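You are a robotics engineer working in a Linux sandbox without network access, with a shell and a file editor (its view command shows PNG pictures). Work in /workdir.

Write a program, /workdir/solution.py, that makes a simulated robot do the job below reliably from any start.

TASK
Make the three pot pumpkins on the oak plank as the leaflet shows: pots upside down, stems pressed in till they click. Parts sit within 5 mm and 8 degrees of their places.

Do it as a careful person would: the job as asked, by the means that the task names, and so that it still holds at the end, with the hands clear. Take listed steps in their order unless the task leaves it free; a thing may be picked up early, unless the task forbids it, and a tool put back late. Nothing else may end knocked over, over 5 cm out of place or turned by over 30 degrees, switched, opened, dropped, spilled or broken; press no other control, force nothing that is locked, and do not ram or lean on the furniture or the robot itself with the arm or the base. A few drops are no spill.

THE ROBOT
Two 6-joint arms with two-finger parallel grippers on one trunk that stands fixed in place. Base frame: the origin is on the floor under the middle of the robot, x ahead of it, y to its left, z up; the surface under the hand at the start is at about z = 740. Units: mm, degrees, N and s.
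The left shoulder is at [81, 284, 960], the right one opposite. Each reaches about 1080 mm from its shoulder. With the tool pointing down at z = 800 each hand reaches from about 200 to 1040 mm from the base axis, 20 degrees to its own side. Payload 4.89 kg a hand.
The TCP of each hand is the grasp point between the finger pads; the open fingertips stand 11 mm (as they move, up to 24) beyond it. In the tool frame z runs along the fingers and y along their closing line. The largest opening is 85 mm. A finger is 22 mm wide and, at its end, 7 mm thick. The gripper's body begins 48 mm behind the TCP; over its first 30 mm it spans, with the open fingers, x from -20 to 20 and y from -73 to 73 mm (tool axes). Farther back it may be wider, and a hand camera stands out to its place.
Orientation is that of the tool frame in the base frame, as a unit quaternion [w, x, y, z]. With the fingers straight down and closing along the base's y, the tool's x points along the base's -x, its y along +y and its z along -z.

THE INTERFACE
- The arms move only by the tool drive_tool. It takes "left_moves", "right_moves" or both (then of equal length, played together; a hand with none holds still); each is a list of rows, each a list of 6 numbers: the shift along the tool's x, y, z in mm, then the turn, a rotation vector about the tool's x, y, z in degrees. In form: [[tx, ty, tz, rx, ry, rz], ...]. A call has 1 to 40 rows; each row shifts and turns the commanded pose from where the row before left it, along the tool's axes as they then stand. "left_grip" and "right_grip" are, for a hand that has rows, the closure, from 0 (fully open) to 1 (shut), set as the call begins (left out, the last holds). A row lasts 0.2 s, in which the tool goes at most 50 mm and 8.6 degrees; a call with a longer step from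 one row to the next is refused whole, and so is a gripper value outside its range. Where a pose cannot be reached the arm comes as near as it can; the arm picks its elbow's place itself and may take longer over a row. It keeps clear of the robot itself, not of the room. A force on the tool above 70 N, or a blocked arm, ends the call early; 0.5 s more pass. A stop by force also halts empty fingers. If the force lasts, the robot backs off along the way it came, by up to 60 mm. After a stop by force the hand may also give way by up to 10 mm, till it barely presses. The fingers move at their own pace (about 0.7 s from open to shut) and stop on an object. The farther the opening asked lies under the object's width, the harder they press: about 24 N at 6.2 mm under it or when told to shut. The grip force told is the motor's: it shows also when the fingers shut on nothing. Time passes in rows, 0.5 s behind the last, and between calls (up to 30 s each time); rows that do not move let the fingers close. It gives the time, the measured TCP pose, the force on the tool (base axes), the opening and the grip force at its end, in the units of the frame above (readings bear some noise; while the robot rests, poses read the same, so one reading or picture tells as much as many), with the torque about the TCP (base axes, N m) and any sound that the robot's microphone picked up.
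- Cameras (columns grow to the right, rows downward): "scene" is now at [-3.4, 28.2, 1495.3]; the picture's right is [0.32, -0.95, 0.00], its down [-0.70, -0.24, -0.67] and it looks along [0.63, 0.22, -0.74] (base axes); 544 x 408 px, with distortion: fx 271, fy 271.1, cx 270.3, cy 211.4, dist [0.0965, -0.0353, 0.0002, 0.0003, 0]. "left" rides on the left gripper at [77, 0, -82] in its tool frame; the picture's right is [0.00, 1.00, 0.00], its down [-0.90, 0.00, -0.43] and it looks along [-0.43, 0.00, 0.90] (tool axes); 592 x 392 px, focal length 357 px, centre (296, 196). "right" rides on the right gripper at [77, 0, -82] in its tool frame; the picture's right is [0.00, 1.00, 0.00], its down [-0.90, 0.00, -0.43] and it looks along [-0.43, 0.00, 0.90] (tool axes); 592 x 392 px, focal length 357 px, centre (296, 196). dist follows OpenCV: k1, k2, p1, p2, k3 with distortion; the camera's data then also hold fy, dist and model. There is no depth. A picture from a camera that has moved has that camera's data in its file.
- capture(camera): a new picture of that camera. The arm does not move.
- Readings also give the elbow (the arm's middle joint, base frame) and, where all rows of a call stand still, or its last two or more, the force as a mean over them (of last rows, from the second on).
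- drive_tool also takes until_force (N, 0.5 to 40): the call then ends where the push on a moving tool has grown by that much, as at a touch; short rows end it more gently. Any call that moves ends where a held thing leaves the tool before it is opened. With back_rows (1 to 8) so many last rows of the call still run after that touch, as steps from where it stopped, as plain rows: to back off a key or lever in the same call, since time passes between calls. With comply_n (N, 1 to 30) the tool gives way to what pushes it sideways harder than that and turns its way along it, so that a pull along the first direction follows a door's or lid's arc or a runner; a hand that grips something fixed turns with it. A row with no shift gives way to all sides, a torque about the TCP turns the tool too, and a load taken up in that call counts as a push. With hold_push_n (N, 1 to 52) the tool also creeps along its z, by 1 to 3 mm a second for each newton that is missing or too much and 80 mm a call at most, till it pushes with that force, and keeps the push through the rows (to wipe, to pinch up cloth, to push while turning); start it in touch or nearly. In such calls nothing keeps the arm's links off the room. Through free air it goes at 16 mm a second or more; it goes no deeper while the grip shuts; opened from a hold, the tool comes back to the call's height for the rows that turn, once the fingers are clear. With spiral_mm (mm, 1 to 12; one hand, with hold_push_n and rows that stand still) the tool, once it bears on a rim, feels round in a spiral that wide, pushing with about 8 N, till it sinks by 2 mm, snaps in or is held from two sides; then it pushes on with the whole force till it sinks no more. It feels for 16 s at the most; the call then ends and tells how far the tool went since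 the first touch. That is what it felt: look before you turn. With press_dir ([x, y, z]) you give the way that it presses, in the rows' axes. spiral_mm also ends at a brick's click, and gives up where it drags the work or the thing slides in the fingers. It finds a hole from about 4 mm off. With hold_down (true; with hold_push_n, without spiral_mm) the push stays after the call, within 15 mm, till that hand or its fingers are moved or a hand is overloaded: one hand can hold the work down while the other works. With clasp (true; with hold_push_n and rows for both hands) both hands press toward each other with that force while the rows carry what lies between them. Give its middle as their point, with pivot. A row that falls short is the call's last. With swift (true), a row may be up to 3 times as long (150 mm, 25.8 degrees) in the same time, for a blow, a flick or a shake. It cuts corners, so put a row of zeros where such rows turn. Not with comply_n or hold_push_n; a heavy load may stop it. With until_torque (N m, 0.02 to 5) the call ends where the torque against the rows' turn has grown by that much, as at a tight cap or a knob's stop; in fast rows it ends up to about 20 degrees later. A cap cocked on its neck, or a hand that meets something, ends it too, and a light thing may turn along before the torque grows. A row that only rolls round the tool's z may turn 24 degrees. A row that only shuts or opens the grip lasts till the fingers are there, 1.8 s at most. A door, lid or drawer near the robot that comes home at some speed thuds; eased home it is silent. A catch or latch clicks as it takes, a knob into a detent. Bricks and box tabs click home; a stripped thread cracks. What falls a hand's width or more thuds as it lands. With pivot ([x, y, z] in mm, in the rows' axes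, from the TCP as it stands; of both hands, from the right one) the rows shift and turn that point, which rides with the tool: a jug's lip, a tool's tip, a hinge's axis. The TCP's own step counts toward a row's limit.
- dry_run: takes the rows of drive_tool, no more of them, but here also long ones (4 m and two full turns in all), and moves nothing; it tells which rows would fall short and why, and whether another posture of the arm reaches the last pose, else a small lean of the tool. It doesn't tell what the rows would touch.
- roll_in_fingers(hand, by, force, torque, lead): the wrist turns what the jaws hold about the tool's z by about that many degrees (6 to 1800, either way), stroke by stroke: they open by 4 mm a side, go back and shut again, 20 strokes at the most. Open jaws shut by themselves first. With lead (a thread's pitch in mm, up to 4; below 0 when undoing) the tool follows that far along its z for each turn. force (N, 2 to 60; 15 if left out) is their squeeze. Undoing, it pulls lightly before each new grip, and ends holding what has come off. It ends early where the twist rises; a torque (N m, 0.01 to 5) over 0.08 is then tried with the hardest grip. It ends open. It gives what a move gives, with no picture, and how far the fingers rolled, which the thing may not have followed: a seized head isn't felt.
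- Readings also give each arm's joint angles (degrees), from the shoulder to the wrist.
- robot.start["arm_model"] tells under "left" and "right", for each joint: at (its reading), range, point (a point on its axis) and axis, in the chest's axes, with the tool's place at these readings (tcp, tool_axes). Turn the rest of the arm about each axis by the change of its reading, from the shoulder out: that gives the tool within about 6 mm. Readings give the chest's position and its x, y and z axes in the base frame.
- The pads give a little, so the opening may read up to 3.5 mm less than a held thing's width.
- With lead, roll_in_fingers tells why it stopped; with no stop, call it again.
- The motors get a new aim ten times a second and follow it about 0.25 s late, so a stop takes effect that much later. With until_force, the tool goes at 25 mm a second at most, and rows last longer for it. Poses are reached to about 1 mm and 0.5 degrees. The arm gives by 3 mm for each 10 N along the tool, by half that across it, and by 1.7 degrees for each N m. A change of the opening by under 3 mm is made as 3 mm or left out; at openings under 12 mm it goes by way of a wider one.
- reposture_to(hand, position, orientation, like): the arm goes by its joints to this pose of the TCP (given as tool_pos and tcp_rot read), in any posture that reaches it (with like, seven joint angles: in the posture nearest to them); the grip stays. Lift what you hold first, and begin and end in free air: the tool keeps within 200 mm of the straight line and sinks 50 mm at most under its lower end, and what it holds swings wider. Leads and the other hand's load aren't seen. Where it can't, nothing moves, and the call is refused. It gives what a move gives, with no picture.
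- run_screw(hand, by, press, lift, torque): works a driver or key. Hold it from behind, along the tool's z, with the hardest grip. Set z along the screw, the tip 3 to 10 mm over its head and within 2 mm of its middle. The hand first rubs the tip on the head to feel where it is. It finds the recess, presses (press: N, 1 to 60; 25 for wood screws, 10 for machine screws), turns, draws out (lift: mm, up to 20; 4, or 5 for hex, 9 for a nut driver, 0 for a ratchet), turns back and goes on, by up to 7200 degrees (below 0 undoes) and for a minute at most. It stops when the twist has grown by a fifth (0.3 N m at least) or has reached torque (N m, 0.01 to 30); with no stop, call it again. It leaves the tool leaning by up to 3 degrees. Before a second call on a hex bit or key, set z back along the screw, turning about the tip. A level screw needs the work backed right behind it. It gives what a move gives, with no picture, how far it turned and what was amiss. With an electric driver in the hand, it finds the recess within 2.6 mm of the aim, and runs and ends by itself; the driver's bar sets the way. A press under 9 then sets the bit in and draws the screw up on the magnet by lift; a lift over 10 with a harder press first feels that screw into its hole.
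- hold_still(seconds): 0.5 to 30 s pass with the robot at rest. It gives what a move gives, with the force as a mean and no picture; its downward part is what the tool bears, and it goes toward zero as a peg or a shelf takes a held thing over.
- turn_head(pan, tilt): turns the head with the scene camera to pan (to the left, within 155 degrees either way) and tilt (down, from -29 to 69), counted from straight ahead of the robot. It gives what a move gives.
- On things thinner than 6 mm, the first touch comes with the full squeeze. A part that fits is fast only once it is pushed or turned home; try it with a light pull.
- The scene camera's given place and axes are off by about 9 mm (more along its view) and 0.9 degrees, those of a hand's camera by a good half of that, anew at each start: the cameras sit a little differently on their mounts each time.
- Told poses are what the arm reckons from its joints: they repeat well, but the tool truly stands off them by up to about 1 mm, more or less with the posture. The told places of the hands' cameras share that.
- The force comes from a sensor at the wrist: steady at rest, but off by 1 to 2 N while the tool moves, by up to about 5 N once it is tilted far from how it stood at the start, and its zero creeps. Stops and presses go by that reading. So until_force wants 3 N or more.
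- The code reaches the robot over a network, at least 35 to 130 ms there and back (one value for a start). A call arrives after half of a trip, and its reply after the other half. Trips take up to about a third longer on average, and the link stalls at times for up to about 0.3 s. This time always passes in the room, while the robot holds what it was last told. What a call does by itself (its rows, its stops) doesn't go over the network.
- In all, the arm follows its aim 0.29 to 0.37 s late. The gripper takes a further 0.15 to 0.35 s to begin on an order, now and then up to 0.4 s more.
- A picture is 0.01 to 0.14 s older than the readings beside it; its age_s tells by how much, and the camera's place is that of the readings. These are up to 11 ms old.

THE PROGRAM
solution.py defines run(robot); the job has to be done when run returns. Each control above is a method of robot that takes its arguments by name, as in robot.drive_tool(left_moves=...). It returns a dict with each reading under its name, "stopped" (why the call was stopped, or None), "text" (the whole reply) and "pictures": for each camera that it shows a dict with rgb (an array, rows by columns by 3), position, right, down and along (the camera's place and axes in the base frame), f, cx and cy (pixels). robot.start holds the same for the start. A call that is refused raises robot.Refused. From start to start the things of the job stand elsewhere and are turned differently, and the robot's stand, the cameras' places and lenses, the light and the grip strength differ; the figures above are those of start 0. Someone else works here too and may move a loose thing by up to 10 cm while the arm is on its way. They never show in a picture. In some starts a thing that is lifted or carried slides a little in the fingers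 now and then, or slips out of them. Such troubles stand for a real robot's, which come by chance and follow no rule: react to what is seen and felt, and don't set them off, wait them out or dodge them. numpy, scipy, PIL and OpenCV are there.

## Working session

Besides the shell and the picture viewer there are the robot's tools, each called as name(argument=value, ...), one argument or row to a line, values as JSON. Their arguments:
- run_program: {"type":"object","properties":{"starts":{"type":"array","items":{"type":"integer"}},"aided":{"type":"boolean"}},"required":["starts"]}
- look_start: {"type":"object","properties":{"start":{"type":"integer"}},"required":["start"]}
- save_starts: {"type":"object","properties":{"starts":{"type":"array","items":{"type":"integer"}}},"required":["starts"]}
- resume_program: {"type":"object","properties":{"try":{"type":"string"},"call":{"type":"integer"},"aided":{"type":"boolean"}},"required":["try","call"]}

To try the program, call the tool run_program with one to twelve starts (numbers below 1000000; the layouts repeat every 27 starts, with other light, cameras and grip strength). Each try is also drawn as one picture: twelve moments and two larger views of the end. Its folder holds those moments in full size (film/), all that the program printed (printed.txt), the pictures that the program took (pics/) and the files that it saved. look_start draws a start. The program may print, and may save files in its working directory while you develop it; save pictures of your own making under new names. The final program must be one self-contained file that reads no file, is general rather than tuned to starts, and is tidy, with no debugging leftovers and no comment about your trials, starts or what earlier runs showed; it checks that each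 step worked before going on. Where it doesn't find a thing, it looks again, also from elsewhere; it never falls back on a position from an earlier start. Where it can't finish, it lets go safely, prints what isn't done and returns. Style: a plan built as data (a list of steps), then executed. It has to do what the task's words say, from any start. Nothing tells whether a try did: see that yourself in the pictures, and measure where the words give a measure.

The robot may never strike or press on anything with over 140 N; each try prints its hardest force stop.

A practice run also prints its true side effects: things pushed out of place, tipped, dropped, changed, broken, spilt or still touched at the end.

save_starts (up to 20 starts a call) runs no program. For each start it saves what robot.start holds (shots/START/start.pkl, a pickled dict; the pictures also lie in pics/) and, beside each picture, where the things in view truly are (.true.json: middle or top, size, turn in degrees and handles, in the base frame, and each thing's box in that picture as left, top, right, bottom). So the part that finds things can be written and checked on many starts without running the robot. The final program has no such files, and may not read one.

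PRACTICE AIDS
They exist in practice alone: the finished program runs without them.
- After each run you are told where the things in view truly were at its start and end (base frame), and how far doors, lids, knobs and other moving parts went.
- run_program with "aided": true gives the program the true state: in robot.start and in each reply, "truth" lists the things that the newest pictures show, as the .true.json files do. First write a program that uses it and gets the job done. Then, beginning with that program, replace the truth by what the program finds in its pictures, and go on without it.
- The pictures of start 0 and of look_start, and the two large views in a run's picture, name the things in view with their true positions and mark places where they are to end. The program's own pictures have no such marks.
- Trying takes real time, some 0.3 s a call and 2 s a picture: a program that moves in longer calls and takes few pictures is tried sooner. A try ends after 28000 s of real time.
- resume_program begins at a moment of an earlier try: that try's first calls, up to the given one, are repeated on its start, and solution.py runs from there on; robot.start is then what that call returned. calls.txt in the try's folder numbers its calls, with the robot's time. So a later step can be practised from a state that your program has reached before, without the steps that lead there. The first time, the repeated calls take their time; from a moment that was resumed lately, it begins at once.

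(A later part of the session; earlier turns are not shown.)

```bash
cd /workdir; sed -n 1,520p solution.py
```

```text
"""Builds the three pot pumpkins of the leaflet on the oak plank.

Every part is found by fitting its shape to the edges in the hand cameras'
pictures.  A planner picks the arm, the grasp and, where one grasp cannot turn
a part far enough, a place to set it down in between.  Units: mm, degrees, N.
"""
import itertools
import re
from collections import namedtuple
from contextlib import suppress
from functools import lru_cache

import cv2
import numpy as np
from scipy.ndimage import maximum_filter
from scipy.optimize import least_squares
from scipy.spatial.transform import Rotation

# ---------------------------------------------------------------- geometry

X, Y, Z = np.eye(3)
inv = np.linalg.inv
norm = np.linalg.norm


def unit(v):
    v = np.asarray(v, float)
    return v / np.maximum(norm(v, axis=-1, keepdims=True), 1e-9)


def shift(x=0.0, y=0.0, z=0.0):
    T = np.eye(4)
    T[:3, 3] = x, y, z
    return T


def pose(position, R):
    T = shift(*position)
    T[:3, :3] = R
    return T


def turn(axis, degrees):
    return pose((0, 0, 0), Rotation.from_rotvec(unit(axis) * degrees, degrees=True).as_matrix())


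def twist(six):
    """The pose given by a shift and a rotation vector."""
    return pose(six[:3], Rotation.from_rotvec(six[3:], degrees=True).as_matrix())


def untwist(T):
    return np.r_[T[:3, 3], Rotation.from_matrix(T[:3, :3]).as_rotvec(degrees=True)]


def apply(T, points):
    return np.asarray(points) @ T[:3, :3].T + T[:3, 3]


def apply_each(poses, points):
    return points @ poses[:, :3, :3].transpose(0, 2, 1) + poses[:, None, :3, 3]


def angle(a, b):
    return np.degrees(np.arccos(np.clip(unit(a) @ unit(b), -1, 1)))


def heading(v):
    return np.degrees(np.arctan2(v[1], v[0]))


def is_level(T, degrees):
    return abs(T[2, 2]) > np.cos(np.radians(degrees))


def resemble(poses, T, millimetres, degrees):
    """Which of some poses lie close to a given one."""
    return (abs(poses - T).max(-2) < (*[np.radians(degrees)] * 3, millimetres)).all(-1)


def wrap(degrees, period=360):
    return (degrees + period / 2) % period - period / 2


def ring(count):
    a = np.arange(count) * 2 * np.pi / count
    return np.c_[np.cos(a), np.sin(a), 0 * a]


def spaced(length, step):
    """Fractions that spread points evenly over a length."""
    count = max(1, round(length / step))
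    return (np.arange(count)[:, None] + 0.5) / count


def straight(start, end, count):
    """Poses along a straight line, turning evenly."""
    step = untwist(inv(start) @ end)
    return np.array([start @ twist(step * t) for t in np.linspace(0, 1, count + 1)])


def stepped(start, end, millimetres, degrees):
    """The poses after the start on a straight line, no farther apart than given."""
    change = untwist(inv(start) @ end)
    return straight(start, end, int(max(norm(change[:3]) / millimetres, norm(change[3:]) / degrees)) + 1)[1:]


# ------------------------------------------------------------------ shapes
# A shape gives the signed distance of points from it and, for an eye, points
# on the edges that a picture may show, with the edges' directions.

class Field:
    """Signed distance from a plane polygon."""
    SCALE = 4

    def __init__(self, polygon):
        self.low = polygon.min(0) - 20
        self.size = np.ceil((polygon.max(0) + 20 - self.low) * self.SCALE).astype(int)
        inside = np.zeros(self.size[::-1], np.uint8)
        cv2.fillPoly(inside, [np.int32((polygon - self.low) * self.SCALE * 16)], 1, shift=4)
        self.grid = (cv2.distanceTransform(1 - inside, cv2.DIST_L2, 5)
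                     - cv2.distanceTransform(inside, cv2.DIST_L2, 5)) / self.SCALE

    def __call__(self, u, v):
        u, v = (u - self.low[0]) * self.SCALE, (v - self.low[1]) * self.SCALE
        i, j = np.clip(u, 0, self.size[0] - 1), np.clip(v, 0, self.size[1] - 1)
        return self.grid[(j + 0.5).astype(int), (i + 0.5).astype(int)] + np.hypot(u - i, v - j) / self.SCALE


class Lathe:
    """A solid turned about z from (radius, z) corners, anticlockwise."""

    def __init__(self, profile, creases=()):
        self.profile = np.array(profile, float)
        self.creases = creases
        outline = self.profile
        if outline[0, 0] == 0:
            outline = np.r_[outline, outline[::-1] * (-1, 1)]
        self.field = Field(outline)
        radius, top = self.profile.max(0)
        self.box = np.array([(-radius, -radius, self.profile[:, 1].min()), (radius, radius, top)])
        self.sides = np.roll(self.profile, -1, 0) - self.profile
        self.normals = unit(self.sides[:, ::-1] * (1, -1))

    def bent(self, points):
        return points

    def distance(self, p):
        return self.field(np.hypot(p[..., 0], p[..., 1]), p[..., 2])

    def skin(self, step):
        stations = np.vstack([np.linspace(corner, corner + side, int(norm(side) / step) + 1, endpoint=False)
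                              for corner, side in zip(self.profile, self.sides) if max(corner[0], side[0]) > 0])
        return self.bent(np.vstack([r * ring(int(2 * np.pi * r / step) + 1) + z * Z for r, z in stations]))

    def edges(self, eye, step):
        points, ways = [], []
        out = unit(eye * (1, 1, 0))
        for i, ((r, z), side, (nr, nz)) in enumerate(zip(self.profile, self.sides, self.normals)):
            if r == 0:
                continue
            cosine = (nr * r - nz * (eye[2] - z)) / (nr * (eye @ out) + 1e-9)
            if nr > 0.05 and abs(cosine) < 1:
                along = (r, z) + side * spaced(norm(side), step)
                for sign in (-1, 1):
                    radial = cosine * out + sign * np.sqrt(1 - cosine ** 2) * np.cross(Z, out)
                    points.append(along[:, :1] * radial + along[:, 1:] * Z)
                    ways.append(np.tile(unit(side[0] * radial + side[1] * Z), (len(along), 1)))
            before = self.normals[i - 1]
            if before[0] * nz - before[1] * nr > 0:
                radial = ring(max(10, int(2 * np.pi * r / step)))
                faces = [n[0] * (radial @ eye - r) + n[1] * (eye[2] - z) > 0 for n in (before, (nr, nz))]
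                shown = faces[0] | faces[1] if i in self.creases else faces[0] ^ faces[1]
                points.append(r * radial[shown] + z * Z)
                ways.append(np.cross(Z, radial[shown]))
        points, ways = np.vstack(points), np.vstack(ways)
        return self.bent(points), unit(self.bent(points + 0.1 * ways) - self.bent(points))


class Twig(Lathe):
    """A turned solid that bends above z = 0 and has a knot, given as a shape and its pose.

    spine: rows of z, the axis' x and y there, and how the cross section slopes along x and y.
    """

    def __init__(self, profile, creases, spine, knot):
        super().__init__(profile, creases)
        self.spine, self.knot = np.array(spine, float), knot

    def warp(self, p):
        x, y, slope_x, slope_y = (np.interp(p[..., 2], self.spine[:, 0], column) for column in self.spine.T[1:])
        return np.stack([x, y, slope_x * p[..., 0] + slope_y * p[..., 1]], -1)

    def bent(self, points):
        return points + self.warp(points)

    def distance(self, p):
        shape, T = self.knot
        return np.minimum(super().distance(p - self.warp(p - self.warp(p))), shape.distance(apply(inv(T), p)))

    def skin(self, step):
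        shape, T = self.knot
        return np.r_[super().skin(step), apply(T, shape.skin(step))]

    def edges(self, eye, step):
        (shape, T), (points, ways) = self.knot, super().edges(eye, step)
        more, more_ways = shape.edges(apply(inv(T), eye), step / 2)
        return np.r_[points, apply(T, more)], np.r_[ways, more_ways @ T[:3, :3].T]


class Wires:
    """A solid whose edges are fixed closed lines."""

    def __init__(self, loops):
        self.loops = [np.array(loop, float) for loop in loops]
        every = np.vstack(self.loops)
        self.box = np.array([every.min(0), every.max(0)])
        self.sampled = {}

    def edges(self, eye, step):
        if step not in self.sampled:
            points, ways = [], []
            for loop in self.loops:
                sides = np.roll(loop, -1, 0) - loop
                ends = np.cumsum(norm(sides, axis=1))
                at = spaced(ends[-1], step)[:, 0] * ends[-1]
                i = np.searchsorted(ends, at)
                ways.append(unit(sides[i]))
                points.append(loop[i] + sides[i] - (ends[i] - at)[:, None] * ways[-1])
            self.sampled[step] = np.vstack(points), np.vstack(ways)
        return self.sampled[step]

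    def skin(self, step):
        return self.edges(Z, step)[0]


class Sheet(Wires):
    """A flat part with a hole at its origin; it lies between two heights, its outline is the first loop."""

    def __init__(self, loops, hole, low, high):
        super().__init__([*loops, hole[0] * ring(40) + hole[1] * Z])
        self.field, self.hole, self.low, self.high = Field(self.loops[0][:, :2]), hole[0], low, high
        self.box[0, 2] = 0

    def distance(self, p):
        across = np.maximum(self.field(p[..., 0], p[..., 1]), self.hole - np.hypot(p[..., 0], p[..., 1]))
        upward = np.maximum(self.low - p[..., 2], p[..., 2] - self.high)
        return np.hypot(np.maximum(across, 0), np.maximum(upward, 0)) + np.minimum(np.maximum(across, upward), 0)


class Block(Wires):
    """A box between two corners, with round holes (x, y, radius) in its top; its outline may lie lower by a bevel."""

    def __init__(self, low, high, holes=(), bevel=0.0):
        corners = [(low[0], low[1]), (high[0], low[1]), (high[0], high[1]), (low[0], high[1])]
        super().__init__([[(x, y, high[2] - bevel) for x, y in corners]]
                         + [r * ring(40) + (x, y, high[2]) for x, y, r in holes])
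        self.box = np.array([low, high], float)
        self.holes = holes

    def distance(self, p):
        d = np.maximum(self.box[0] - p, p - self.box[1])
        d = norm(np.maximum(d, 0), axis=-1) + np.minimum(d.max(-1), 0)
        for x, y, r in self.holes:
            d = np.maximum(d, r - np.hypot(p[..., 0] - x, p[..., 1] - y))
        return d

    def skin(self, step):
        axes = [np.linspace(a, b, int(np.ceil((b - a) / step)) + 1) for a, b in self.box.T]
        grid = np.stack(np.meshgrid(*axes), -1).reshape(-1, 3)
        return grid[((grid == self.box[0]) | (grid == self.box[1])).any(1)]


class Group:
    """Shapes fixed to one another, each at its offset."""

    def __init__(self, members):
        self.members = [(shape, np.array(offset, float)) for shape, offset in members]
        self.solids = [(shape, shift(*offset)) for shape, offset in members]
        corners = np.vstack([shape.box + offset for shape, offset in self.members])
        self.box = np.array([corners.min(0), corners.max(0)])

    def edges(self, eye, step):
        found = [(shape.edges(eye - offset, step), offset) for shape, offset in self.members]
        return np.vstack([e[0] + offset for e, offset in found]), np.vstack([e[1] for e, _ in found])

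    def skin(self, step):
        return np.vstack([shape.skin(step) + offset for shape, offset in self.members])


def nearest(solids, points, far=15.0):
    """Signed distance, up to far, of points from the nearest of some (shape, pose) pairs."""
    flat = points.reshape(-1, 3)
    best = np.full(len(flat), far)
    low, high = flat.min(0, initial=np.inf), flat.max(0, initial=-np.inf)
    for shape, T in solids:
        middle = apply(T, (shape.box[0] + shape.box[1]) / 2)
        half = abs(T[:3, :3]) @ (shape.box[1] - shape.box[0]) / 2 + far
        if (middle + half < low).any() or (middle - half > high).any():
            continue
        near = np.flatnonzero(abs(flat[:, 2] - middle[2]) < half[2])
        near = near[(abs(flat[near, :2] - middle[:2]) < half[:2]).all(1)]
        if len(near):
            local = (flat[near] - T[:3, 3]) @ T[:3, :3]
            found = nearest(shape.solids, local, far) if isinstance(shape, Group) else shape.distance(local)
            best[near] = np.minimum(best[near], found)
    return best.reshape(points.shape[:-1])

# ---------------------------------------------------------------- the hand

MOUNT = pose((76.85, 0, -81.45), np.array([Y, unit((-0.9034, 0, -0.4288)), unit((-0.4288, 0, 0.9034))]).T)
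WIDEST = 85.0
PAD_WIDTH, PAD_LENGTH = 22.0, 37.5


def fingertip(gap):
    """How far the fingertips stand beyond the TCP; they swing forward as they close."""
    return np.sqrt(57.15 ** 2 - (gap / 2 - 5.4) ** 2) - 32.4


def mirrored(*boxes):
    return [(Block((-x, low, back), (x, high, front)), (0, 0, 0))
            for x, inner, outer, back, front in boxes for low, high in ((inner, outer), (-outer, -inner))]


@lru_cache(maxsize=None)
def fingers(gap):
    """Pads, their backs, the knuckles and the links, at an opening."""
    y, tip = gap / 2, fingertip(gap)
    return Group(mirrored((11, y, y + 7.5, tip - PAD_LENGTH, tip), (8, y + 7, y + 14, tip - 40, tip - 7),
                          (19.5, y, y + 17, tip - 56, tip - 39), (14, y + 12, y + 31, tip - 62, tip - 42),
                          (19.5, 0.5 * y, max(y + 30, 60), -100, tip - 54)))


PALM = Group([(Block((-16, -30, -62), (16, 30, -48)), (0, 0, 0)), (Block((-20, -45, -92), (20, 45, -60)), (0, 0, 0)),
              (Lathe([(0, -145), (39, -145), (39, -88), (0, -88)]), (0, 0, 0)),
              (Lathe([(0, -300), (42, -300), (42, -145), (0, -145)]), (0, 0, 0)),
              (Block((64, -21, -112), (101, 21, -76)), (0, 0, 0)), (Block((36, -6, -120), (70, 6, -92)), (0, 0, 0)),
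              (Block((-53, -18, -118), (-28, 18, -78)), (0, 0, 0))])


@lru_cache(maxsize=None)
def hand_points(gap):
    """Points on the hand, and the room that each should keep: none at the pads, more farther back."""
    points = np.vstack([shape.skin(3.8 if i < 4 else 9) for i, (shape, _) in enumerate(fingers(gap).members)]
                       + [PALM.skin(14)])
    return points, np.interp(fingertip(gap) - points[:, 2], (20, 45, 100), (0, 1.5, 6))


@lru_cache(maxsize=None)
def hand_corners(width, opening):
    """The few points of the hand that are the first to touch something in a grasp."""
    def fronts(members, count):
        return [(x, y, shape.box[1, 2]) for shape, _ in members
                for x in np.linspace(*shape.box[:, 0], count) for y in shape.box[:, 1]]

    return np.array(fronts(fingers(width).members[:2], 3) + fronts(fingers(opening).members[:2], 3)
                    + fronts(fingers(opening).members[2:8] + PALM.members[4::2], 2))


# tool: its pose in the part's frame; grasps that cost AWKWARD or more are kept for parts that lie badly.
Grasp = namedtuple("Grasp", "tool width opening cost")
AWKWARD = 5.0


def pinches(contact, closing, tilt, width, dip, cost):
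    """Both ways to close along a level line through a point, with the tool tilted about that line.

    The pads reach down by dip below the point.
    """
    side = np.cross(closing, -Z)
    lean, level = np.sin(np.radians(tilt)), np.cos(np.radians(tilt))
    along, across = lean * side - level * Z, level * side + lean * Z
    inside = min(PAD_WIDTH / 2, 0.5 * dip / (abs(lean) + 1e-9))
    depth = (dip - inside * abs(lean)) / level
    tcp = contact + (depth - fingertip(width)) * along + np.sign(lean) * (PAD_WIDTH / 2 - inside) * across
    return jaws(tcp, along, closing, width, 16, cost)


def jaws(tcp, along, closing, width, slack, cost):
    """A grasp and its twin with the camera on the other side; slack is how much wider the fingers come in."""
    return [Grasp(pose(tcp, np.array([np.cross(y, along), y, along]).T), width, min(width + slack, WIDEST), cost)
            for y in (unit(closing), -unit(closing))]


# ----------------------------------------------------------------- the kit
# A part's frame is the one in which it ends up on the plank: z points up, and
# the origin lies on its axis where it bears on what is under it.

TABLE = 740.0
BOARD_TOP, RACK_TOP, PLANK_TOP = 9.0, 31.0, 18.0
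POT_SPOTS = [(-335, 0, BOARD_TOP), (-225, 0, BOARD_TOP), (-128, 0, BOARD_TOP)]
COLLAR_SPOTS = [(x, -47, 17) for x in (85, 175, 265)]
LEAF_SPOTS = [(x, 34.5, 23) for x in (85, 175, 265)]
RACK_SPOTS = [(350, y, RACK_TOP) for y in (-60, 0, 60)]
BOSS_SPOTS = [(x, 0, PLANK_TOP) for x in (-98, 12, 108)]
PEG = [(0, -18.6), (3.5, -18.6), (5.5, -15.4), (5.5, 0)]

# Saturation and hue of (log R/G, log G/B) against the white table.
COLOURS = {"card": (0.32, 65), "oak": (0.52, 50), "clay": (0.64, 41), "burlap": (0.48, 59), "green": (0.81, 103),
           "yellow": (1.05, 77), "red": (0.9, 26), "bark": (0.14, 73), "cork": (0.49, 61), "glaze": (0.55, 133),
           "beech": (0.42, 60), "walnut": (0.23, 49)}


def pedestal(radius, top, pin):
    return Lathe([(0, BOARD_TOP - top), (radius, BOARD_TOP - top), (radius, 0), (4.5, 0), (4.5, pin), (0, pin)], (2, 4))


def boss(radius):
    return Lathe([(0, 0), (radius, 0), (radius, 3.6), (radius - 2.1, 7.2), (0, 7.2)], (1, 3))


def pleats(count, radius, z, phase):
    return radius * ring(96) + (z + 1.5 * np.cos(count * np.radians(np.arange(96) * 3.75 - phase)))[:, None] * Z


def maple():
    half = np.array([(0, -13), (7.4, -13.4), (13.2, -11.1), (19.3, -8), (25.3, -5.3), (18.4, 4.1), (22.1, 7.5),
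                     (25.2, 12.3), (24.8, 15.1), (28.3, 23.8), (20, 22.2), (18, 24), (9.6, 19.9), (9.2, 27.2),
                     (7.6, 32.7), (5.2, 32.5), (0, 43.1)])
    outline = np.r_[half, half[-2:0:-1] * (-1, 1)]
    return Sheet([np.c_[outline, 0.1 + (outline / (28, 43)) ** 2 @ (1.84, 4.6)]], (7.3, 1.2), 0, 1.5)


RACK = Block((334.7, -75.5, BOARD_TOP), (365.3, 75.5, RACK_TOP), [(x, y, 6.5) for x, y, _ in RACK_SPOTS])
BOARD = Group([(Block((-390, -95, 0), (390, 95, BOARD_TOP), bevel=1.2), (0, 0, 0)), (RACK, (0, 0, 0))]
              + [(pedestal(14, spot[2], 5), spot) for spot in COLLAR_SPOTS]
              + [(pedestal(12, spot[2], 4), spot) for spot in LEAF_SPOTS])
PLANK = Group([(Block((-154.5, -52.5, 0), (154.5, 52.5, PLANK_TOP), bevel=0.2), (0, 0, 0))]
              + [(boss(radius), spot) for radius, spot in zip((35.7, 28.9, 22.1), BOSS_SPOTS)])

# top: the height at which the next part bears; period: the turn that makes no difference, 0 for any;
# rests: how the part can lie on a flat top; colours: points on it with the hue that they show;
# stands: the board's spots that hold it upright; lookalikes: moves after which it looks much the same;
# sure: the merit of a fit above which nothing else is taken for it.
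SURE = 0.31
Kind = namedtuple("Kind", "shape top period grasps rests colours stands lookalikes sure",
                  defaults=((), (np.eye(4),), SURE))


def grounded(shape, T):
    """The pose turned like T, with the shape's middle over the origin and its lowest point at z = 0."""
    points = apply(T, shape.skin(1.5))
    return shift(*-apply(T, shape.box.mean(0))[:2], -points[:, 2].min()) @ T


def lying(shape, pitch):
    return grounded(shape, turn(Y, 90 - pitch))


def pot(rim, band, shoulder, base, height, mouth, floor):
    shape = Lathe([(mouth, 0), (rim - 0.7, 0), (rim, 0.7), (rim - 0.8, band), (shoulder, band),
                   (base + 0.15, height - 0.8), (base - 0.7, height), (6.25, height), (6.25, height - 5.5),
                   (floor, height - 5.5)], (0, 3, 6, 7, 8))
    inward = unit((floor - mouth, 0, height - 5.5))
    chord = np.sqrt((mouth + band * inward[0] / inward[2]) ** 2 - (PAD_WIDTH / 2) ** 2)
    wall = np.array([(rim - 0.8 + chord) / 2, 0, band])
    grasps = jaws(wall + (11 - fingertip(10)) * inward, inward, np.cross(Y, inward), rim - 0.8 - chord, 16, 0)
    handy = [(0.56, 20, 0), (0.64, 20, 0.7), (0.72, 20, 1.8)]
    awkward = [(0.42, 10, AWKWARD), (0.6, 10, AWKWARD), (0.85, 10, AWKWARD + 1)]
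    for tilt in range(0, 190, 10):
        along = turn(Y, -tilt)[:3, :3] @ -Z
        for share, slack, cost in handy * (tilt <= 70) + awkward * (tilt <= 130):
            z = share * height
            width = 2 * np.interp(z, (band, height), (shoulder, base))
            lowest = z * Z + np.sin(np.radians(tilt)) * (12 * along + PAD_WIDTH / 2 * np.cross(along, Y))
            grasps += jaws(lowest - fingertip(width) * along, along, Y, width, slack, cost)
        if tilt >= 50 and 2 * rim < WIDEST - 5:
            grasps += jaws(band / 2 * Z + (12 - fingertip(2 * rim)) * along, along, Y, 2 * rim - 0.8, 12, AWKWARD)
    pitch = -np.degrees(np.arctan2(rim - 0.8 - base, height - 0.8 - band))
    return Kind(shape, height, 0, grasps, [shift(z=height) @ turn(X, 180), np.eye(4), lying(shape, pitch)],
                [("clay", shape.skin(14))])


def edge_pinches(start, end, tilt, dips, cost=0.0):
    """Grasps of a flat part between two points of its edge: deep, shallow, and grazing what it lies on."""
    middle = (start + end) / 2
    return [grasp for dip, extra in zip((*dips, middle[2] + 0.6), (0, 0.6, AWKWARD + abs(tilt) / 10))
            for grasp in pinches(middle, unit(end - start), tilt, norm(end - start), dip, cost + extra)]


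def collar():
    shape = Sheet([pleats(14, 26.8, 1.6, 9), pleats(12, 24.4, 5.8, 1)], (7.6, 5.5), 1.5, 5.0)
    grasps = [grasp for way in 26.6 * ring(12)[:6] for tilt in range(-50, 60, 10)
              for grasp in edge_pinches(1.6 * Z - way, 1.6 * Z + way, tilt, (6, 4))]
    return Kind(shape, 8.0, 180, grasps, [np.eye(4)], [("burlap", 17 * ring(24) + 5.5 * Z)], COLLAR_SPOTS)


def leaf(colour):
    lines = [((-28.3, 23.8, 3.3), (28.3, 23.8, 3.3), 0), ((0, -13.2, 2.4), (0, 43.1, 2.4), 1.5),
             ((-25.3, -5.3, 2), (25.3, -5.3, 2), AWKWARD)]
    lines += [((side * x, y, 2.5), (-side * 25.3, -5.3, 2.5), AWKWARD)
              for x, y in ((28.3, 23.8), (0, 43.1)) for side in (-1, 1)]
    grasps = [grasp for start, end, cost in lines for tilt in range(-55, 60, 5)
              for grasp in edge_pinches(np.array(start), np.array(end), tilt, (9, 6), cost)]
    blade = np.c_[[(0, 12), (0, 20), (0, 28), (8, 12), (16, 17), (13, 8), (13, -2), (17, -4)], np.full(8, 1.5)]
    return Kind(maple(), 2.5, 360, grasps, [np.eye(4)], [(colour, np.r_[blade, blade * (-1, 1, 1)])],
                RACK_SPOTS + COLLAR_SPOTS)


def blindness(grasp, middle, period):
    """The cost of a grasp in which the camera sees a stem end-on or, if its turn matters, not its knot at -x."""
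    eye = unit(apply(grasp.tool, MOUNT[:3, 3]) - middle)
    return 5 * max(1 - angle(eye, Z) / 20, 0) + (0.8 if period and eye[0] > -0.1 else 0)


def stem(shape, peg, colour, waist, radius, pitch, period=0):
    """waist: the height at which it is held, radius: its radius there."""
    middle, ends = shape.bent(np.array([waist * Z]))[0], shape.box[:, 2]
    grasps = []
    for way, tilt in itertools.product(ring(24 if period else 1), (0, 15, 30, 40, 50, 60, 75, 90)):
        along = np.sin(np.radians(tilt)) * way - np.cos(np.radians(tilt)) * Z
        low = np.radians(np.clip(tilt + pitch, 35, 90))
        clear = min(7, (radius - 1.8 - PAD_WIDTH / 2 * np.cos(low)) / np.sin(low))
        on_knot = 4 * (way[1] * along[2]) ** 2
        for depth, slack, cost in ((8, 16, 0), (clear, 16, 0.4), (clear, 6, 1.6), (min(clear, 2.5), 6, 3)):
            if tilt + pitch > 35 or depth == 8:
                grasps += jaws(middle + (depth - fingertip(2 * radius)) * along, along, np.cross(Z, way), 2 * radius,
                               slack, cost + on_knot)
    grasps = [grasp._replace(cost=grasp.cost + blindness(grasp, middle, period)) for grasp in grasps]
```

```bash
cd /workdir; sed -n 520,1080p solution.py
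```

```text
    grasps = [grasp._replace(cost=grasp.cost + blindness(grasp, middle, period)) for grasp in grasps]
    for way, (depth, cost) in itertools.product(ring(12 if period else 1), ((4, 5), (0.5, 7))):
        grasps += jaws(ends.mean() * Z + (depth - fingertip(np.ptp(ends))) * way, way, Z, np.ptp(ends), 10, cost)
    spine = shape.bent(np.linspace((19 if pitch else 5) * Z, (ends[1] - 5) * Z, 3))
    body = (spine[:, None] + 0.45 * radius * ring(4)).reshape(-1, 3)
    chord = np.diff(shape.bent(ends[:, None] * Z), axis=0)[0]
    rolls = [shift(*middle) @ turn(chord, roll) @ shift(*(slip * Z - middle))
             for roll in range(0, period or 1, 30) for slip in (0, -5, 5)]
    rests = [grounded(shape, turn(X, flip)) for flip in (0, 180)] + [lying(shape, pitch)]
    return Kind(shape, 0, period, grasps, rests,
                [(peg, np.linspace(-14 * Z, -5 * Z, 3)), (colour, body)], RACK_SPOTS, rolls)


TWIG = Twig(PEG + [(9.45, 0), (8.8, 13.8), (8.35, 27.6), (7.7, 41.4), (0, 41.4)], (1, 4, 7),
            [(0, 0, 0, 0, 0), (13.8, -0.2, 0, -0.06, -0.02), (27.6, 1.2, 0.1, -0.12, -0.04),
             (41.4, 3.85, 1.05, -0.18, -0.06)],
            (Lathe([(0, -8), (3.4, -8), (2.9, 0), (0, 0)], (2,)), shift(-8.2, 2.1, 33.3) @ turn(Z, 166) @ turn(Y, 43)))
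CORK = Lathe(PEG + [(10.1, 0), (10.5, 0.5), (10.5, 35.5), (0, 35.5)], (1, 4, 6))
KNOB = Lathe(PEG + [(10.8, 0), (10.8, 2.9), (8.9, 4.4), (6.1, 7.1), (5.7, 13.5), (9.2, 17.2), (14.8, 20.3), (15.9, 25),
                    (13.4, 28.2), (8.3, 32), (0, 34)], (1, 4))


def slab(shape, colour, top):
    (left, near, _), (right, far, _) = shape.box
    face = np.array([(x, y, top) for x in np.linspace(left + 15, right - 15, 14) for y in (near + 10, far - 10)])
    return Kind(shape, top, 360, [], [np.eye(4)], [(colour, face)], (), [shift(x) for x in (0, -12, 12)])


KINDS = {
    "board": slab(BOARD, "card", BOARD_TOP),
    "plank": slab(PLANK, "oak", PLANK_TOP),
    "large pot": pot(45.8, 18.7, 42.6, 27.8, 82, 40.2, 24),
    "middle pot": pot(38.8, 15.9, 35.4, 24, 70, 33.4, 19),
    "little pot": pot(31.8, 13, 28.4, 20.9, 58, 26.6, 16),
    **dict.fromkeys(("first collar", "second collar", "third collar"), collar()),
    "green leaf": leaf("green"),
    "yellow leaf": leaf("yellow"),
    "red leaf": leaf("red"),
    "birch stem": stem(TWIG, "beech", "bark", 19, 8.6, 0, period=360),
    "cork stem": stem(CORK, "beech", "cork", 17, 10.5, 0)._replace(sure=0.45),
    "knob stem": stem(KNOB, "walnut", "glaze", 23.5, 15.7, 12),
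}

STOCK = dict(zip(list(KINDS)[2:], POT_SPOTS + COLLAR_SPOTS + LEAF_SPOTS))
# ------------------------------------------------------------------ vision

def sample(image, pixels):
    flat = pixels.reshape(-1, 2).astype(np.float32)
    padded = np.r_[flat, np.zeros((-len(flat) % 1024, 2), np.float32)].reshape(-1, 1024, 2)
    values = cv2.remap(image, padded, None, cv2.INTER_LINEAR, borderMode=cv2.BORDER_REPLICATE)
    return values.reshape(-1, *image.shape[2:])[:len(flat)].reshape(pixels.shape[:-1] + image.shape[2:])


class View:
    """A picture of a hand camera, with the tool's pose and opening when it was taken.

    The white table in a camera's first picture tells that camera's colour cast.
    """
    EDGE_WEIGHTS = np.float32([[0.3, 0.5, 0.2], [0.9, -0.9, 0], [0.35, 0.35, -0.7]])

    def __init__(self, picture, arm):
        axes = Rotation.from_matrix(np.array([picture[k] for k in ("right", "down", "along")]).T)
        self.told = pose(picture["position"], axes.as_matrix())
        self.arm, self.tool, self.gap, self.rgb = arm, arm.tool, arm.gap, picture["rgb"]
        self.focal, self.centre = picture["f"], np.array([picture["cx"], picture["cy"]]) - 0.5
        smooth = cv2.GaussianBlur(np.float32(self.rgb), (0, 0), 0.7)
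        self.channels = cv2.transform(smooth, self.EDGE_WEIGHTS)
        logs = np.log(smooth + 6)
        chroma, clipped = logs[..., :2] - logs[..., 1:], smooth > 248
        if arm.cast is None:
            pale = ((smooth > 100) & ~clipped).all(-1) & (abs(chroma) < (0.22, 0.18)).all(-1)
            arm.cast = np.median(chroma[pale], 0) - 0.01
        chroma -= arm.cast
        missing = 0.25 * clipped[..., 0], np.clip(chroma[..., 1], 0, 0.2) * clipped[..., 1]
        self.tints = np.dstack([chroma, *missing]).astype(np.float32)

    @property
    def pose(self):
        return self.told @ self.arm.correction

    def project(self, points):
        local = apply(inv(self.pose), points)
        return local[..., :2] / np.maximum(local[..., 2:], 1) * self.focal + self.centre

    def rays(self, pixels):
        return unit(np.c_[(pixels - self.centre) / self.focal, np.ones(len(pixels))])

    def covers(self, pixels, border=4):
        return ((pixels > border) & (pixels < 2 * self.centre - border)).all(-1)

    def sees(self, points, solids=()):
        """Which points lie in the picture, hidden neither by the fingers nor by the solids."""
        seen = self.covers(self.project(points))
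        eye = self.pose[:3, 3]
        way, length = unit(eye - points[seen]), norm(eye - points[seen], axis=1)[:, None]
        near_point = points[seen] + np.cumsum(np.linspace(1.2, 3.5, 50))[:, None, None] * way
        near_lens = eye - np.minimum(np.linspace(50, 212, 55)[:, None, None], length) * way
        free = nearest(solids, np.r_[near_point, near_lens], 1.0).min(0, initial=np.inf) > -0.45
        hand = [(fingers(round(self.gap)), self.tool)]
        seen[seen] = free & (nearest(hand, near_lens[:31], 2.0).min(0, initial=np.inf) > 1.0)
        return seen

    def likeness(self, colour, pixels):
        """How much the pixels look like a colour, from 0 to 1; of a clipped red or green, some may be missing."""
        saturation, hue = COLOURS[colour]
        tints, axes = sample(self.tints, pixels), turn(Z, hue)[:2, :2]
        off = tints[..., :2] - saturation * axes[:, 0]
        off += np.clip(-off, 0, tints[..., 2:])
        return np.exp(-0.5 * ((off @ axes / (0.04 + 0.15 * saturation, 0.035 + 0.07 * saturation)) ** 2).sum(-1))

    def edge_maps(self, slack):
        """For eight directions, how clear an edge across it lies within slack pixels."""
        dx, dy = (cv2.Sobel(self.channels, cv2.CV_32F, *order) / 4 for order in ((1, 0), (0, 1)))
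        light = cv2.blur(self.channels[..., 0], (7, 7)) + 30
        change = np.array([norm(x * dx + y * dy, axis=-1) / light for x, y, _ in np.float32(ring(16)[:8])])
        change = np.maximum(change - np.roll(change, 4, 0), 0)
        return maximum_filter(change / (change + 0.07), (1, 2 * slack + 1, 2 * slack + 1))

    def outline(self, shape, T, solids, step):
        """Visible edge points of a posed shape, their pixels and the edges' normals in the picture."""
        points, ways = shape.edges(apply(inv(T), self.pose[:3, 3]), step)
        points, ways = apply(T, points), ways @ T[:3, :3].T
        seen = self.sees(points, [(shape, T), *solids])
        points, ways = points[seen], ways[seen]
        pixels = self.project(points)
        return points, pixels, unit(self.project(points + ways * 0.1) - pixels)[:, ::-1] * (1, -1)

    def contrast(self, pixels, normals, reach):
        """Relative change of colour across edges, every half pixel within reach of them."""
        offsets = np.arange(-reach - 1, reach + 1.25, 0.5)
        lines = pixels[:, None] + offsets[:, None] * normals[:, None]
        aside = 1.2 * normals[:, None, ::-1] * (1, -1)
        colours = sum(sample(self.channels, lines + k * aside) for k in (-1, 0, 1)) / 3
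        change = norm(colours[:, 4:] - colours[:, :-4], axis=-1)
        light = cv2.blur(colours[:, 2:-2, 0], (13, 1))
        return offsets[2:-2], change, change / (light + 30)

    def match(self, pixels, normals, spread):
        """For each model edge the offset of the likeliest edge in the picture, and its strength."""
        offsets, change, relative = self.contrast(pixels, normals, int(2.5 * spread) + 2)
        left, middle, right = change[:, :-2], change[:, 1:-1], change[:, 2:]
        strength = relative[:, 1:-1] / (relative[:, 1:-1] + 0.07)
        merit = ((middle >= left) & (middle > right)) * strength * np.exp(-0.5 * (offsets[1:-1] / spread) ** 2)
        best = np.arange(len(pixels)), merit.argmax(1)
        fine = 0.25 * (right[best] - left[best]) / np.maximum(2 * middle[best] - left[best] - right[best], 1e-6)
        return offsets[1:-1][best[1]] + np.clip(fine, -0.25, 0.25), strength[best] * (merit[best] > 0.02)


# edges: how well the picture's edges bear the pose out, from 0 to 1; merit: the same with the colours counted in.
Fit = namedtuple("Fit", "pose edges merit points", defaults=(None, 0.0, 0.0, 0))


def weight(result):
    """How much of the pictures speaks for a fit."""
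    return result.merit * result.points


def fit(shape, guess, views, doubt, solids, frame, reach):
    """Moves a shape till its edges meet those in the views.

    doubt: how far (mm) and how turned (degrees) the guess may be along the axes of frame;
    reach: how many pixels off the edges are looked for at first.
    """
    middle = apply(guess, shape.box.mean(0))
    about = pose(middle, frame)
    step = float(np.clip(round(norm(np.ptp(shape.box, axis=0)) / 45), 1.5, 6))
    doubt, six, T = np.array(doubt, float), np.zeros(6), guess
    for spread in np.maximum(reach * 0.72 ** np.arange(8), 1.2):
        rows, gaps, strengths = [], [], []
        for view in views:
            points, pixels, normals = view.outline(shape, T, solids, step)
            if len(points) < 6:
                continue
            levers = points - apply(T, shape.box.mean(0))
            motions = [np.tile(axis, (len(points), 1)) for axis in frame.T]
            motions += [np.radians(np.cross(axis, levers)) for axis in frame.T]
            flows = (view.project(points + 0.1 * np.array(motions)) - pixels) / 0.1
            rows.append((flows * normals).sum(-1).T)
            gap, strength = view.match(pixels, normals, spread)
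            gaps.append(gap)
            strengths.append(strength)
        if not rows:
            return Fit(guess)
        J, gap, strength = np.vstack(rows), np.hstack(gaps), np.hstack(strengths)
        move = np.zeros(6)
        for _ in range(4):
            trust = 0.5 * strength ** 2 / (1 + ((gap - J @ move) / (0.6 * spread)) ** 2)
            information = J.T @ (trust[:, None] * J) + np.diag(doubt ** -2)
            move = np.linalg.solve(information, J.T @ (trust * gap) - six / doubt ** 2)
        six += move
        T = about @ twist(six) @ inv(about) @ guess
    edges = float(np.mean(strength * np.exp(-0.5 * (gap - J @ move) ** 2)))
    return Fit(T, edges, edges, len(gap))


def agreement(kind, T, views, solids=()):
    """How well the colours of a posed part are those in the views, from 0 to 1; an upright stem hides its peg."""
    shares = []
    for colour, points in kind.colours[-1:] if is_level(T, 15) else kind.colours:
        points, values = apply(T, points), []
        for view in views:
            in_front = points + 12 * unit(view.pose[:3, 3] - points)
            seen = view.sees(points, solids) & view.sees(in_front, [(kind.shape, T)])
            values += list(view.likeness(colour, view.project(points))[seen])
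        if values:
            shares.append(np.mean(values))
    return float(np.prod(shares) ** (1 / len(shares))) if shares else 0.0


def proposals(kind, view, floor, known):
    """Scored poses in which a part may be lying in a view.

    floor gives the height of the top under points; known holds the skins of things whose edges are explained.
    """
    size = norm(np.ptp(kind.shape.box, axis=0))
    step, spacing, eye = np.clip(size / 30, 3, 10), np.clip(round(size / 20), 3, 12), view.pose[:3, 3]
    ground = np.stack(np.meshgrid(*[np.arange(-600, 600, step)] * 2, [0]), -1).reshape(-1, 3) + (*eye[:2], TABLE)
    ground = ground[view.covers(view.project(ground)) & (norm(ground - eye, axis=1) < 1.9 * (eye[2] - TABLE))]
    ground[:, 2] = floor(ground)
    tiles = (view.project(ground) // 200) @ (1, 10)
    maps = view.edge_maps(int(np.ceil(0.6 * step * view.focal / (eye[2] - TABLE))))
    explained = np.zeros(maps.shape[1:], np.uint8)
    for skin in known:
        cv2.fillConvexPoly(explained, cv2.convexHull(np.int32(np.clip(view.project(skin), -2000, 2000))), 1)
    maps[:, explained > 0] *= 0.3
    found = []
    for rest in kind.rests:
        upright = isinstance(kind.shape, Lathe) and is_level(rest, 5)
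        for azimuth in [0] if upright else np.arange(0, 360, min(10, 230 * step / size)):
            T, hues = turn(Z, azimuth) @ rest, np.ones(len(ground))
            kept = np.arange(len(ground))
            for colour, points in kind.colours:
                pixels = view.project(ground[kept, None] + apply(T, points[::1 + len(points) // 15]))
                hues[kept] *= (view.likeness(colour, pixels) * view.covers(pixels)).mean(1) ** (1 / len(kind.colours))
                kept = kept[hues[kept] > 0.3]
            kept = kept[np.argsort(-hues[kept])[:800]]
            for tile in np.unique(tiles[kept]):
                here = kept[tiles[kept] == tile]
                points, ways = kind.shape.edges(apply(inv(T), eye - ground[here].mean(0)), spacing)
                points, ways = apply(T, points), ways @ T[:3, :3].T
                middle = ground[here].mean(0) + points
                along = view.project(middle + ways) - view.project(middle)
                bins = np.round(np.arctan2(along[:, 0], -along[:, 1]) * 8 / np.pi).astype(int) % 8
                pixels = view.project(ground[here, None] + points)
                inside = view.covers(pixels)
                column, row = np.moveaxis((pixels * inside[..., None] + 0.5).astype(int), -1, 0)
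                scores = ((maps[bins, row, column] * inside).mean(1)) * hues[here] ** 0.5
                found += [(scores[i], shift(*ground[here[i]]) @ T) for i in np.argsort(-scores)[:2]]
    return found


def calibrate(arm, views):
    """Finds how a camera truly sits on its hand: rays to one feature from two views have to meet."""
    sift, features, pairs = cv2.SIFT_create(contrastThreshold=0.015), [], []
    for view in views:
        grey = cv2.resize(cv2.cvtColor(view.rgb, cv2.COLOR_RGB2GRAY), None, fx=2, fy=2, interpolation=cv2.INTER_CUBIC)
        keys, looks = sift.detectAndCompute(grey, None)
        features.append((view.rays((cv2.KeyPoint_convert(keys) - 0.75) / 2), looks))
    for i, j in itertools.combinations(range(len(views)), 2):
        pairs += [(i, j, *features[i][0][best.queryIdx], *features[j][0][best.trainIdx])
                  for best, second in cv2.BFMatcher().knnMatch(features[i][1], features[j][1], k=2)
                  if best.distance < 0.75 * second.distance]
    pairs = np.reshape(pairs, (-1, 8))
    told = np.array([view.told for view in views])

    def meet(six):
        first, second = ((told @ twist(six))[pairs[:, k].astype(int)] for k in (0, 1))
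        a = np.einsum("nij,nj->ni", first[:, :3, :3], pairs[:, 2:5])
        b = np.einsum("nij,nj->ni", second[:, :3, :3], pairs[:, 5:8])
        across, between = np.cross(a, b), second[:, :3, 3] - first[:, :3, 3]
        sine = norm(across, axis=1) + 1e-9
        height = first[:, 2, 3] + a[:, 2] * (np.cross(between, b) * across).sum(1) / sine ** 2 - TABLE
        return (between * across).sum(1) / sine, (height > -20) & (height < 160) & (sine > 0.12)

    six = np.zeros(6)
    for limit in (12, 3, 1.5):
        misses, sound = meet(six)
        sound &= abs(misses) < limit
        if sound.sum() < 60:
            return False
        six = least_squares(lambda x: meet(x)[0][sound], six, loss="soft_l1", f_scale=0.3).x
    arm.correction = twist(six)
    return True


# ---------------------------------------------------------------- the arms

class Stuck(Exception):
    """Something cannot be found, reached or done."""


class Mishap(Exception):
    """Something went otherwise than planned; a fresh look and a new plan may mend it."""


def pointing(azimuth, tilt):
    """The tool pointing down, then tilted toward the azimuth; its camera is on the other side."""
    return turn(Z, azimuth) @ turn(Y, 180 - tilt)


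class Arm:
    """An arm with its kinematics, its commanded pose, its camera's correction and its load.

    balked: poses that it was sent to and did not reach.
    """

    def __init__(self, robot, name):
        self.robot, self.name, self.side = robot, name, 1 if name == "left" else -1
        model = robot.start["arm_model"][name]
        points, axes = np.array(model["point"]), np.array(model["axis"])
        self.base = points[0] + robot.start["chest position"]
        self.upper, self.fore = (norm(np.cross(points[b] - points[a], axes[1])) for a, b in ((1, 3), (3, 4)))
        self.offset = abs((points[6] - points[0]) @ axes[1])
        self.wrist = abs((points[6] - points[5]) @ axes[5])
        self.reach = abs((model["tcp"] - points[5]) @ axes[6])
        self.limits = np.delete(np.array(model["range"]), 2, 0)
        self.reading = robot.start
        self.aim = self.tool
        self.home = shift(500, 560 * self.side, 1120) @ pointing(0, 0)
        self.correction, self.balked = np.eye(4), []
        self.cast = self.held = self.handled = self.grip = self.grasp = None

    @property
    def tool(self):
        w, *vector = self.reading[self.name + "_tcp_rot"]
        return pose(self.reading[self.name + "_tool_pos"], Rotation.from_quat([*vector, w]).as_matrix())

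    @property
    def gap(self):
        return float(np.clip(self.reading[self.name + "_finger_gap"], 0, WIDEST))

    @property
    def force(self):
        return np.array(self.reading[self.name + "_contact_force"])

    @property
    def at_home(self):
        return norm(self.aim[:3, 3] - self.home[:3, 3]) < 5

    def is_at(self, tool):
        miss = untwist(inv(tool) @ self.tool)
        return norm(miss[:3]) < 4 and norm(miss[3:]) < 2

    def forward(self, joints):
        """Tool poses, and the elbow and the three wrist joints, for rows of joint angles."""
        q = np.radians(joints)[:, :, None]
        out = np.cos(q[:, 0]) * X - self.side * np.sin(q[:, 0]) * Y
        aside = self.side * np.cross(Z, out)
        forearm = q[:, 1] + q[:, 2]
        tilt = q[:, 3] - forearm
        ahead, down = np.cos(tilt) * out + np.sin(tilt) * Z, np.sin(tilt) * out - np.cos(tilt) * Z
        links = np.stack([self.upper * (np.sin(q[:, 1]) * out + np.cos(q[:, 1]) * Z),
                          self.fore * (np.sin(forearm) * out + np.cos(forearm) * Z),
                          -self.offset * aside, self.wrist * ahead], 1)
        places = self.base + np.cumsum(links, 1)
        z = np.sin(q[:, 4]) * down - np.cos(q[:, 4]) * aside
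        x = -np.cos(q[:, 5]) * ahead - self.side * np.sin(q[:, 5]) * np.cross(ahead, z)
        tools = np.tile(np.eye(4), (len(q), 1, 1))
        tools[:, :3] = np.stack([x, np.cross(z, x), z, places[:, 3] + self.reach * z], -1)
        return tools, places

    def inverse(self, tools):
        """Joint angles, elbow up, for tool poses; NaN out of reach."""
        x, z = tools[:, :3, 0], tools[:, :3, 2]
        wrist = tools[:, :3, 3] - self.reach * z - self.base
        with np.errstate(invalid="ignore"):
            pan = np.arctan2(wrist[:, 1], wrist[:, 0]) + self.side * np.arcsin(self.offset / norm(wrist[:, :2], axis=1))
            out = np.c_[np.cos(pan), np.sin(pan), 0 * pan]
            tilt = np.arctan2((z * out).sum(1), -z[:, 2])
            ahead = np.cos(tilt)[:, None] * out + np.sin(tilt)[:, None] * Z
            r, h = (wrist * out).sum(1) - self.wrist * np.cos(tilt), wrist[:, 2] - self.wrist * np.sin(tilt)
            elbow = np.arccos((r * r + h * h - self.upper ** 2 - self.fore ** 2) / (2 * self.upper * self.fore))
            lift = np.arctan2(r, h) - np.arctan2(self.fore * np.sin(elbow), self.upper + self.fore * np.cos(elbow))
            yaw = np.arccos(-self.side * (z * np.cross(Z, out)).sum(1))
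        roll = np.arctan2(-self.side * (x * np.cross(ahead, z)).sum(1), -(x * ahead).sum(1))
        return np.degrees(np.c_[-self.side * pan, lift, elbow, tilt + lift + elbow, yaw, roll])

    def strain(self, tools):
        """A cost for poses near the joints' ends, stretched out or with the camera at the forearm; infinite beyond."""
        joints = self.inverse(tools)
        places = self.forward(joints)[1]
        forearm, away = unit(places[:, 0] - places[:, 1]), tools[:, :3] @ (84, 0, -94, 1) - places[:, 1]
        apart = norm(away - np.maximum((away * forearm).sum(1, keepdims=True), 0) * forearm, axis=1)
        spare = np.minimum(joints - self.limits[:, 0], self.limits[:, 1] - joints) - (2, 2, 10, 2, 2, 2)
        spare[:, 4] = 62 - abs(joints[:, 4] - 90)
        spare = np.c_[spare, apart - 90]
        cost = ((1 - np.clip(spare / (6, 6, 30, 6, 6, 6, 30), 0, 1)) ** 2).sum(1) * 2
        for tool in self.balked:
            cost += 6 * resemble(tools, tool, 40, 8)
        return np.where((spare > 0).all(1), cost, np.inf)

    def room(self, tools, gap, solids, load=None):
        """For each tool pose, how much room the arm, the hand and some points that it carries have to spare."""
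        points, kept = hand_points(round(gap))
        if load is not None:
            points, kept = np.r_[points, load], np.r_[kept, np.zeros(len(load))]
        places = self.forward(self.inverse(tools))[1]
        balls = np.concatenate([places, (places[:, 1:] + places[:, :-1]) / 2], 1)
        links = nearest(solids, balls, 125.0) - (105, 88, 88, 88, 80, 72, 72)
        return np.minimum((nearest(solids, apply_each(tools, points), 20.0) - kept).min(1), links.min(1))

    def swing(self, start, end, level, straighten):
        """Close poses through which the joints turn evenly from one pose to another.

        level keeps the TCP from dipping; straighten unbends the wrist midway, so that the camera clears the forearm.
        """
        first, last = self.inverse(np.array([start, end]))
        joints = np.linspace(first, last, int(abs(last - first).max() * 2) + 8)
        if straighten and abs(last - first)[5] > 30:
            joints[:, 4] -= 0.6 * (joints[:, 4] - 90) * np.sin(np.linspace(0, np.pi, len(joints)))
        tools = self.forward(joints)[0]
        if level:
            tools[:, 2, 3] = np.linspace(start[2, 3], end[2, 3], len(tools))
        return tools

    def listen(self):
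        """Hears the stem that the hand holds, or has last held, click home or pop out again."""
        self.handled = self.held or self.handled
        if self.handled and self.handled.has_peg:
            for sound in re.findall(r"\b(snap|click|pop)\b", self.reading["text"]):
                self.handled.clicked = sound != "pop"

    def drive(self, poses, gap=None, **options):
        """A row to each pose in turn, or more for a long step; tells whether the arm got through without a stop."""
        if gap is not None:
            options[self.name + "_grip"] = float(np.clip(1 - gap / WIDEST, 0, 1))
        poses = np.vstack([stepped(a, b, 49.0, 8.5) for a, b in zip([self.aim, *poses], poses)])
        for first in range(0, len(poses), 40):
            way = [self.aim, *poses[first:first + 40]]
            rows = [untwist(inv(a) @ b).round(4).tolist() for a, b in zip(way, way[1:])]
            self.reading = self.robot.drive_tool(**{self.name + "_moves": rows}, **options)
            self.aim = way[-1]
            if self.reading["stopped"]:
                line = np.vstack([straight(a, b, 20) for a, b in zip(way, way[1:])])
                misses = norm(line[:, :3, 3] - self.tool[:3, 3], axis=1)
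                self.aim = line[misses.argmin()] if "until_force" in options and misses.min() < 3 else self.tool
            self.listen()
            if self.held and (self.gap < 0.5 * self.grasp.width or "left the tool" in str(self.reading["stopped"])):
                thing, self.held = self.held, None
                thing.fell(self.tool @ self.grip)
                self.open(self.grasp.opening)
                raise Mishap(f"the {thing.name} slipped out of the fingers")
            if self.reading["stopped"]:
                return False
        return True

    def slide(self, target, step=20.0, **options):
        """A straight move in rows of at most step mm."""
        return self.drive(stepped(self.aim, target, step, 5.0), **options)

    def open(self, gap):
        self.drive([self.aim], gap)


def paced(path, pace):
    """Picks from closely spaced poses those for rows that start and end gently; pace 1 is the fastest allowed."""
    steps = inv(path[:-1]) @ path[1:]
    turned = np.degrees(Rotation.from_matrix(steps[:, :3, :3]).magnitude())
    rows = np.r_[0, np.cumsum(np.maximum(norm(steps[:, :3, 3], axis=1) / 47, turned / 8.1) + 1e-9)] / pace
    count = int(np.ceil(rows[-1] + 1))
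    speeds = np.r_[0.5, np.ones(count - 2), 0.5] if count > 2 else np.ones(count)
    at = np.interp(np.cumsum(speeds) / speeds.sum() * rows[-1], rows, np.arange(len(path)))
    before = np.minimum(at.astype(int), len(steps) - 1)
    return np.array([path[i] @ twist(untwist(steps[i]) * (t - i)) for i, t in zip(before, at)])


# --------------------------------------------------------------- the bench

class Thing:
    """A part of the kit and what is known of it.

    pose is None while it is lost; last: where it was then; bound: the pose to which it was last carried;
    doubted: where a look has missed it; failed: poses of the tool that did not get hold of it.
    """

    def __init__(self, name):
        self.name, self.kind, self.shape = name, KINDS[name], KINDS[name].shape
        self.skin = self.shape.skin(6 if self.kind.grasps else 30)
        self.pose = self.last = self.bound = self.doubted = None
        self.failed, self.has_peg, self.clicked = [], self.shape.box[0, 2] < 0, False

    @property
    def middle(self):
        return apply(self.pose, self.shape.box.mean(0))

    def spot(self, offset):
        return self.pose @ shift(*offset)

    def fell(self, T):
        """Records a fall from a pose; close to either end of its way, it may have dropped into that place."""
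        self.last = apply(T, self.shape.box.mean(0))
        ends = [end for end in (self.pose, self.bound) if end is not None and norm((end - T)[:2, 3]) < 30]
        self.pose = ends[0] if ends else None


TABLE_TOP = Block((-1500, -2000, TABLE - 300), (3000, 2000, TABLE))
UNSEEN = Block((-1500, -2000, TABLE), (3000, 2000, TABLE + 130))
LEAFLET = Block((0, -900, 0), (400, 900, 290))
BACK_ROW = Group([(Block(low, high), (0, 0, 0)) for low, high in (
    ((-20, 225, 0), (400, 900, 45)), ((-30, 400, 0), (400, 900, 125)), ((15, -900, 0), (400, -380, 70)))])
IDLE_HAND = Block((-190, -190, -30), (130, 190, 450))
RISES = (0, 45, 110, 200)
MANNERS = list(itertools.product((True, False), (False, True)))

# Views that cover the kit and suit a calibration: x and y along the board, distance, the tool's azimuth and tilt.
SURVEY = {
    "left": [(-230, 20, 330, 0, -25), (-120, 50, 280, 60, 10), (0, 110, 280, 0, 15), (30, 110, 280, -75, 10),
             (60, 120, 270, 165, -20), (170, 50, 280, 75, 5), (260, 0, 320, -30, -25), (170, 20, 250, -120, 0)],
    "right": [(220, 0, 320, 0, -25), (180, 60, 280, 80, 15), (290, 70, 280, 0, 15), (400, -30, 320, 10, -25),
              (390, 70, 270, 160, -20), (350, 0, 270, -80, 10), (360, -50, 270, 100, 10), (240, -70, 250, -130, 0)],
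}


def levelled(T, kind):
    """The pose with its z set plumb by a turn about the part's middle."""
    plumb, middle = np.sign(T[2, 2]) * Z, apply(T, kind.shape.box.mean(0))
    return shift(*middle) @ turn(np.cross(T[:3, 2], plumb), angle(T[:3, 2], plumb)) @ shift(*-middle) @ T


class Bench:
    """What is known of the table, and moving and looking above it."""

    def __init__(self, robot):
        self.robot = robot
        self.arms = [Arm(robot, name) for name in ("left", "right")]
        self.things = {name: Thing(name) for name in KINDS}
        self.board, self.plank = self.things["board"], self.things["plank"]
        self.surroundings, self.leaflet = [(UNSEEN, np.eye(4))], []

    @property
    def behind(self):
        """The frame on the table under the plank's middle whose x points across it, away from the robot."""
        return shift(*self.plank.pose[:2, 3], TABLE) @ turn(Z, wrap(heading(self.plank.pose[:3, 1]), 180))

    def fence(self):
        """Keeps the hands off the leaflet behind the plank and off the tools beside it."""
        self.leaflet = [(LEAFLET, self.behind @ shift(60) @ turn(Y, 32))]
        self.surroundings = [(TABLE_TOP, np.eye(4)), (BACK_ROW, self.behind), *self.leaflet]

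    def placed(self, *without):
        """The things that stand on the table, as (shape, pose) pairs."""
        loads = [arm.held for arm in self.arms]
        return [(thing.shape, thing.pose) for thing in self.things.values()
                if thing.pose is not None and thing not in without and thing not in loads]

    def obstacles(self, arm, *without):
        idle = [(IDLE_HAND, shift(*other.home[:3, 3])) for other in self.arms if other is not arm]
        return self.placed(*without) + self.surroundings + idle

    def room(self, arm, tools, gap):
        load = apply(arm.grip, arm.held.skin) if arm.held else None
        return arm.room(tools, gap, self.obstacles(arm), load)

    def route(self, arm, target, gap):
        """Free stretches from where the arm is to the target, the lowest first; None if there are none."""
        def room(tools):
            return np.min([self.room(arm, tools, g) for g in {round(arm.gap), round(gap)}], 0)

        def raised(tool, rise):
            inward = unit((arm.base - tool[:3, 3]) * (1, 1, 0))
            options = np.array([shift(*(rise * (Z + pull * inward))) @ tool for pull in (0, 0.4, 0.8)])
```

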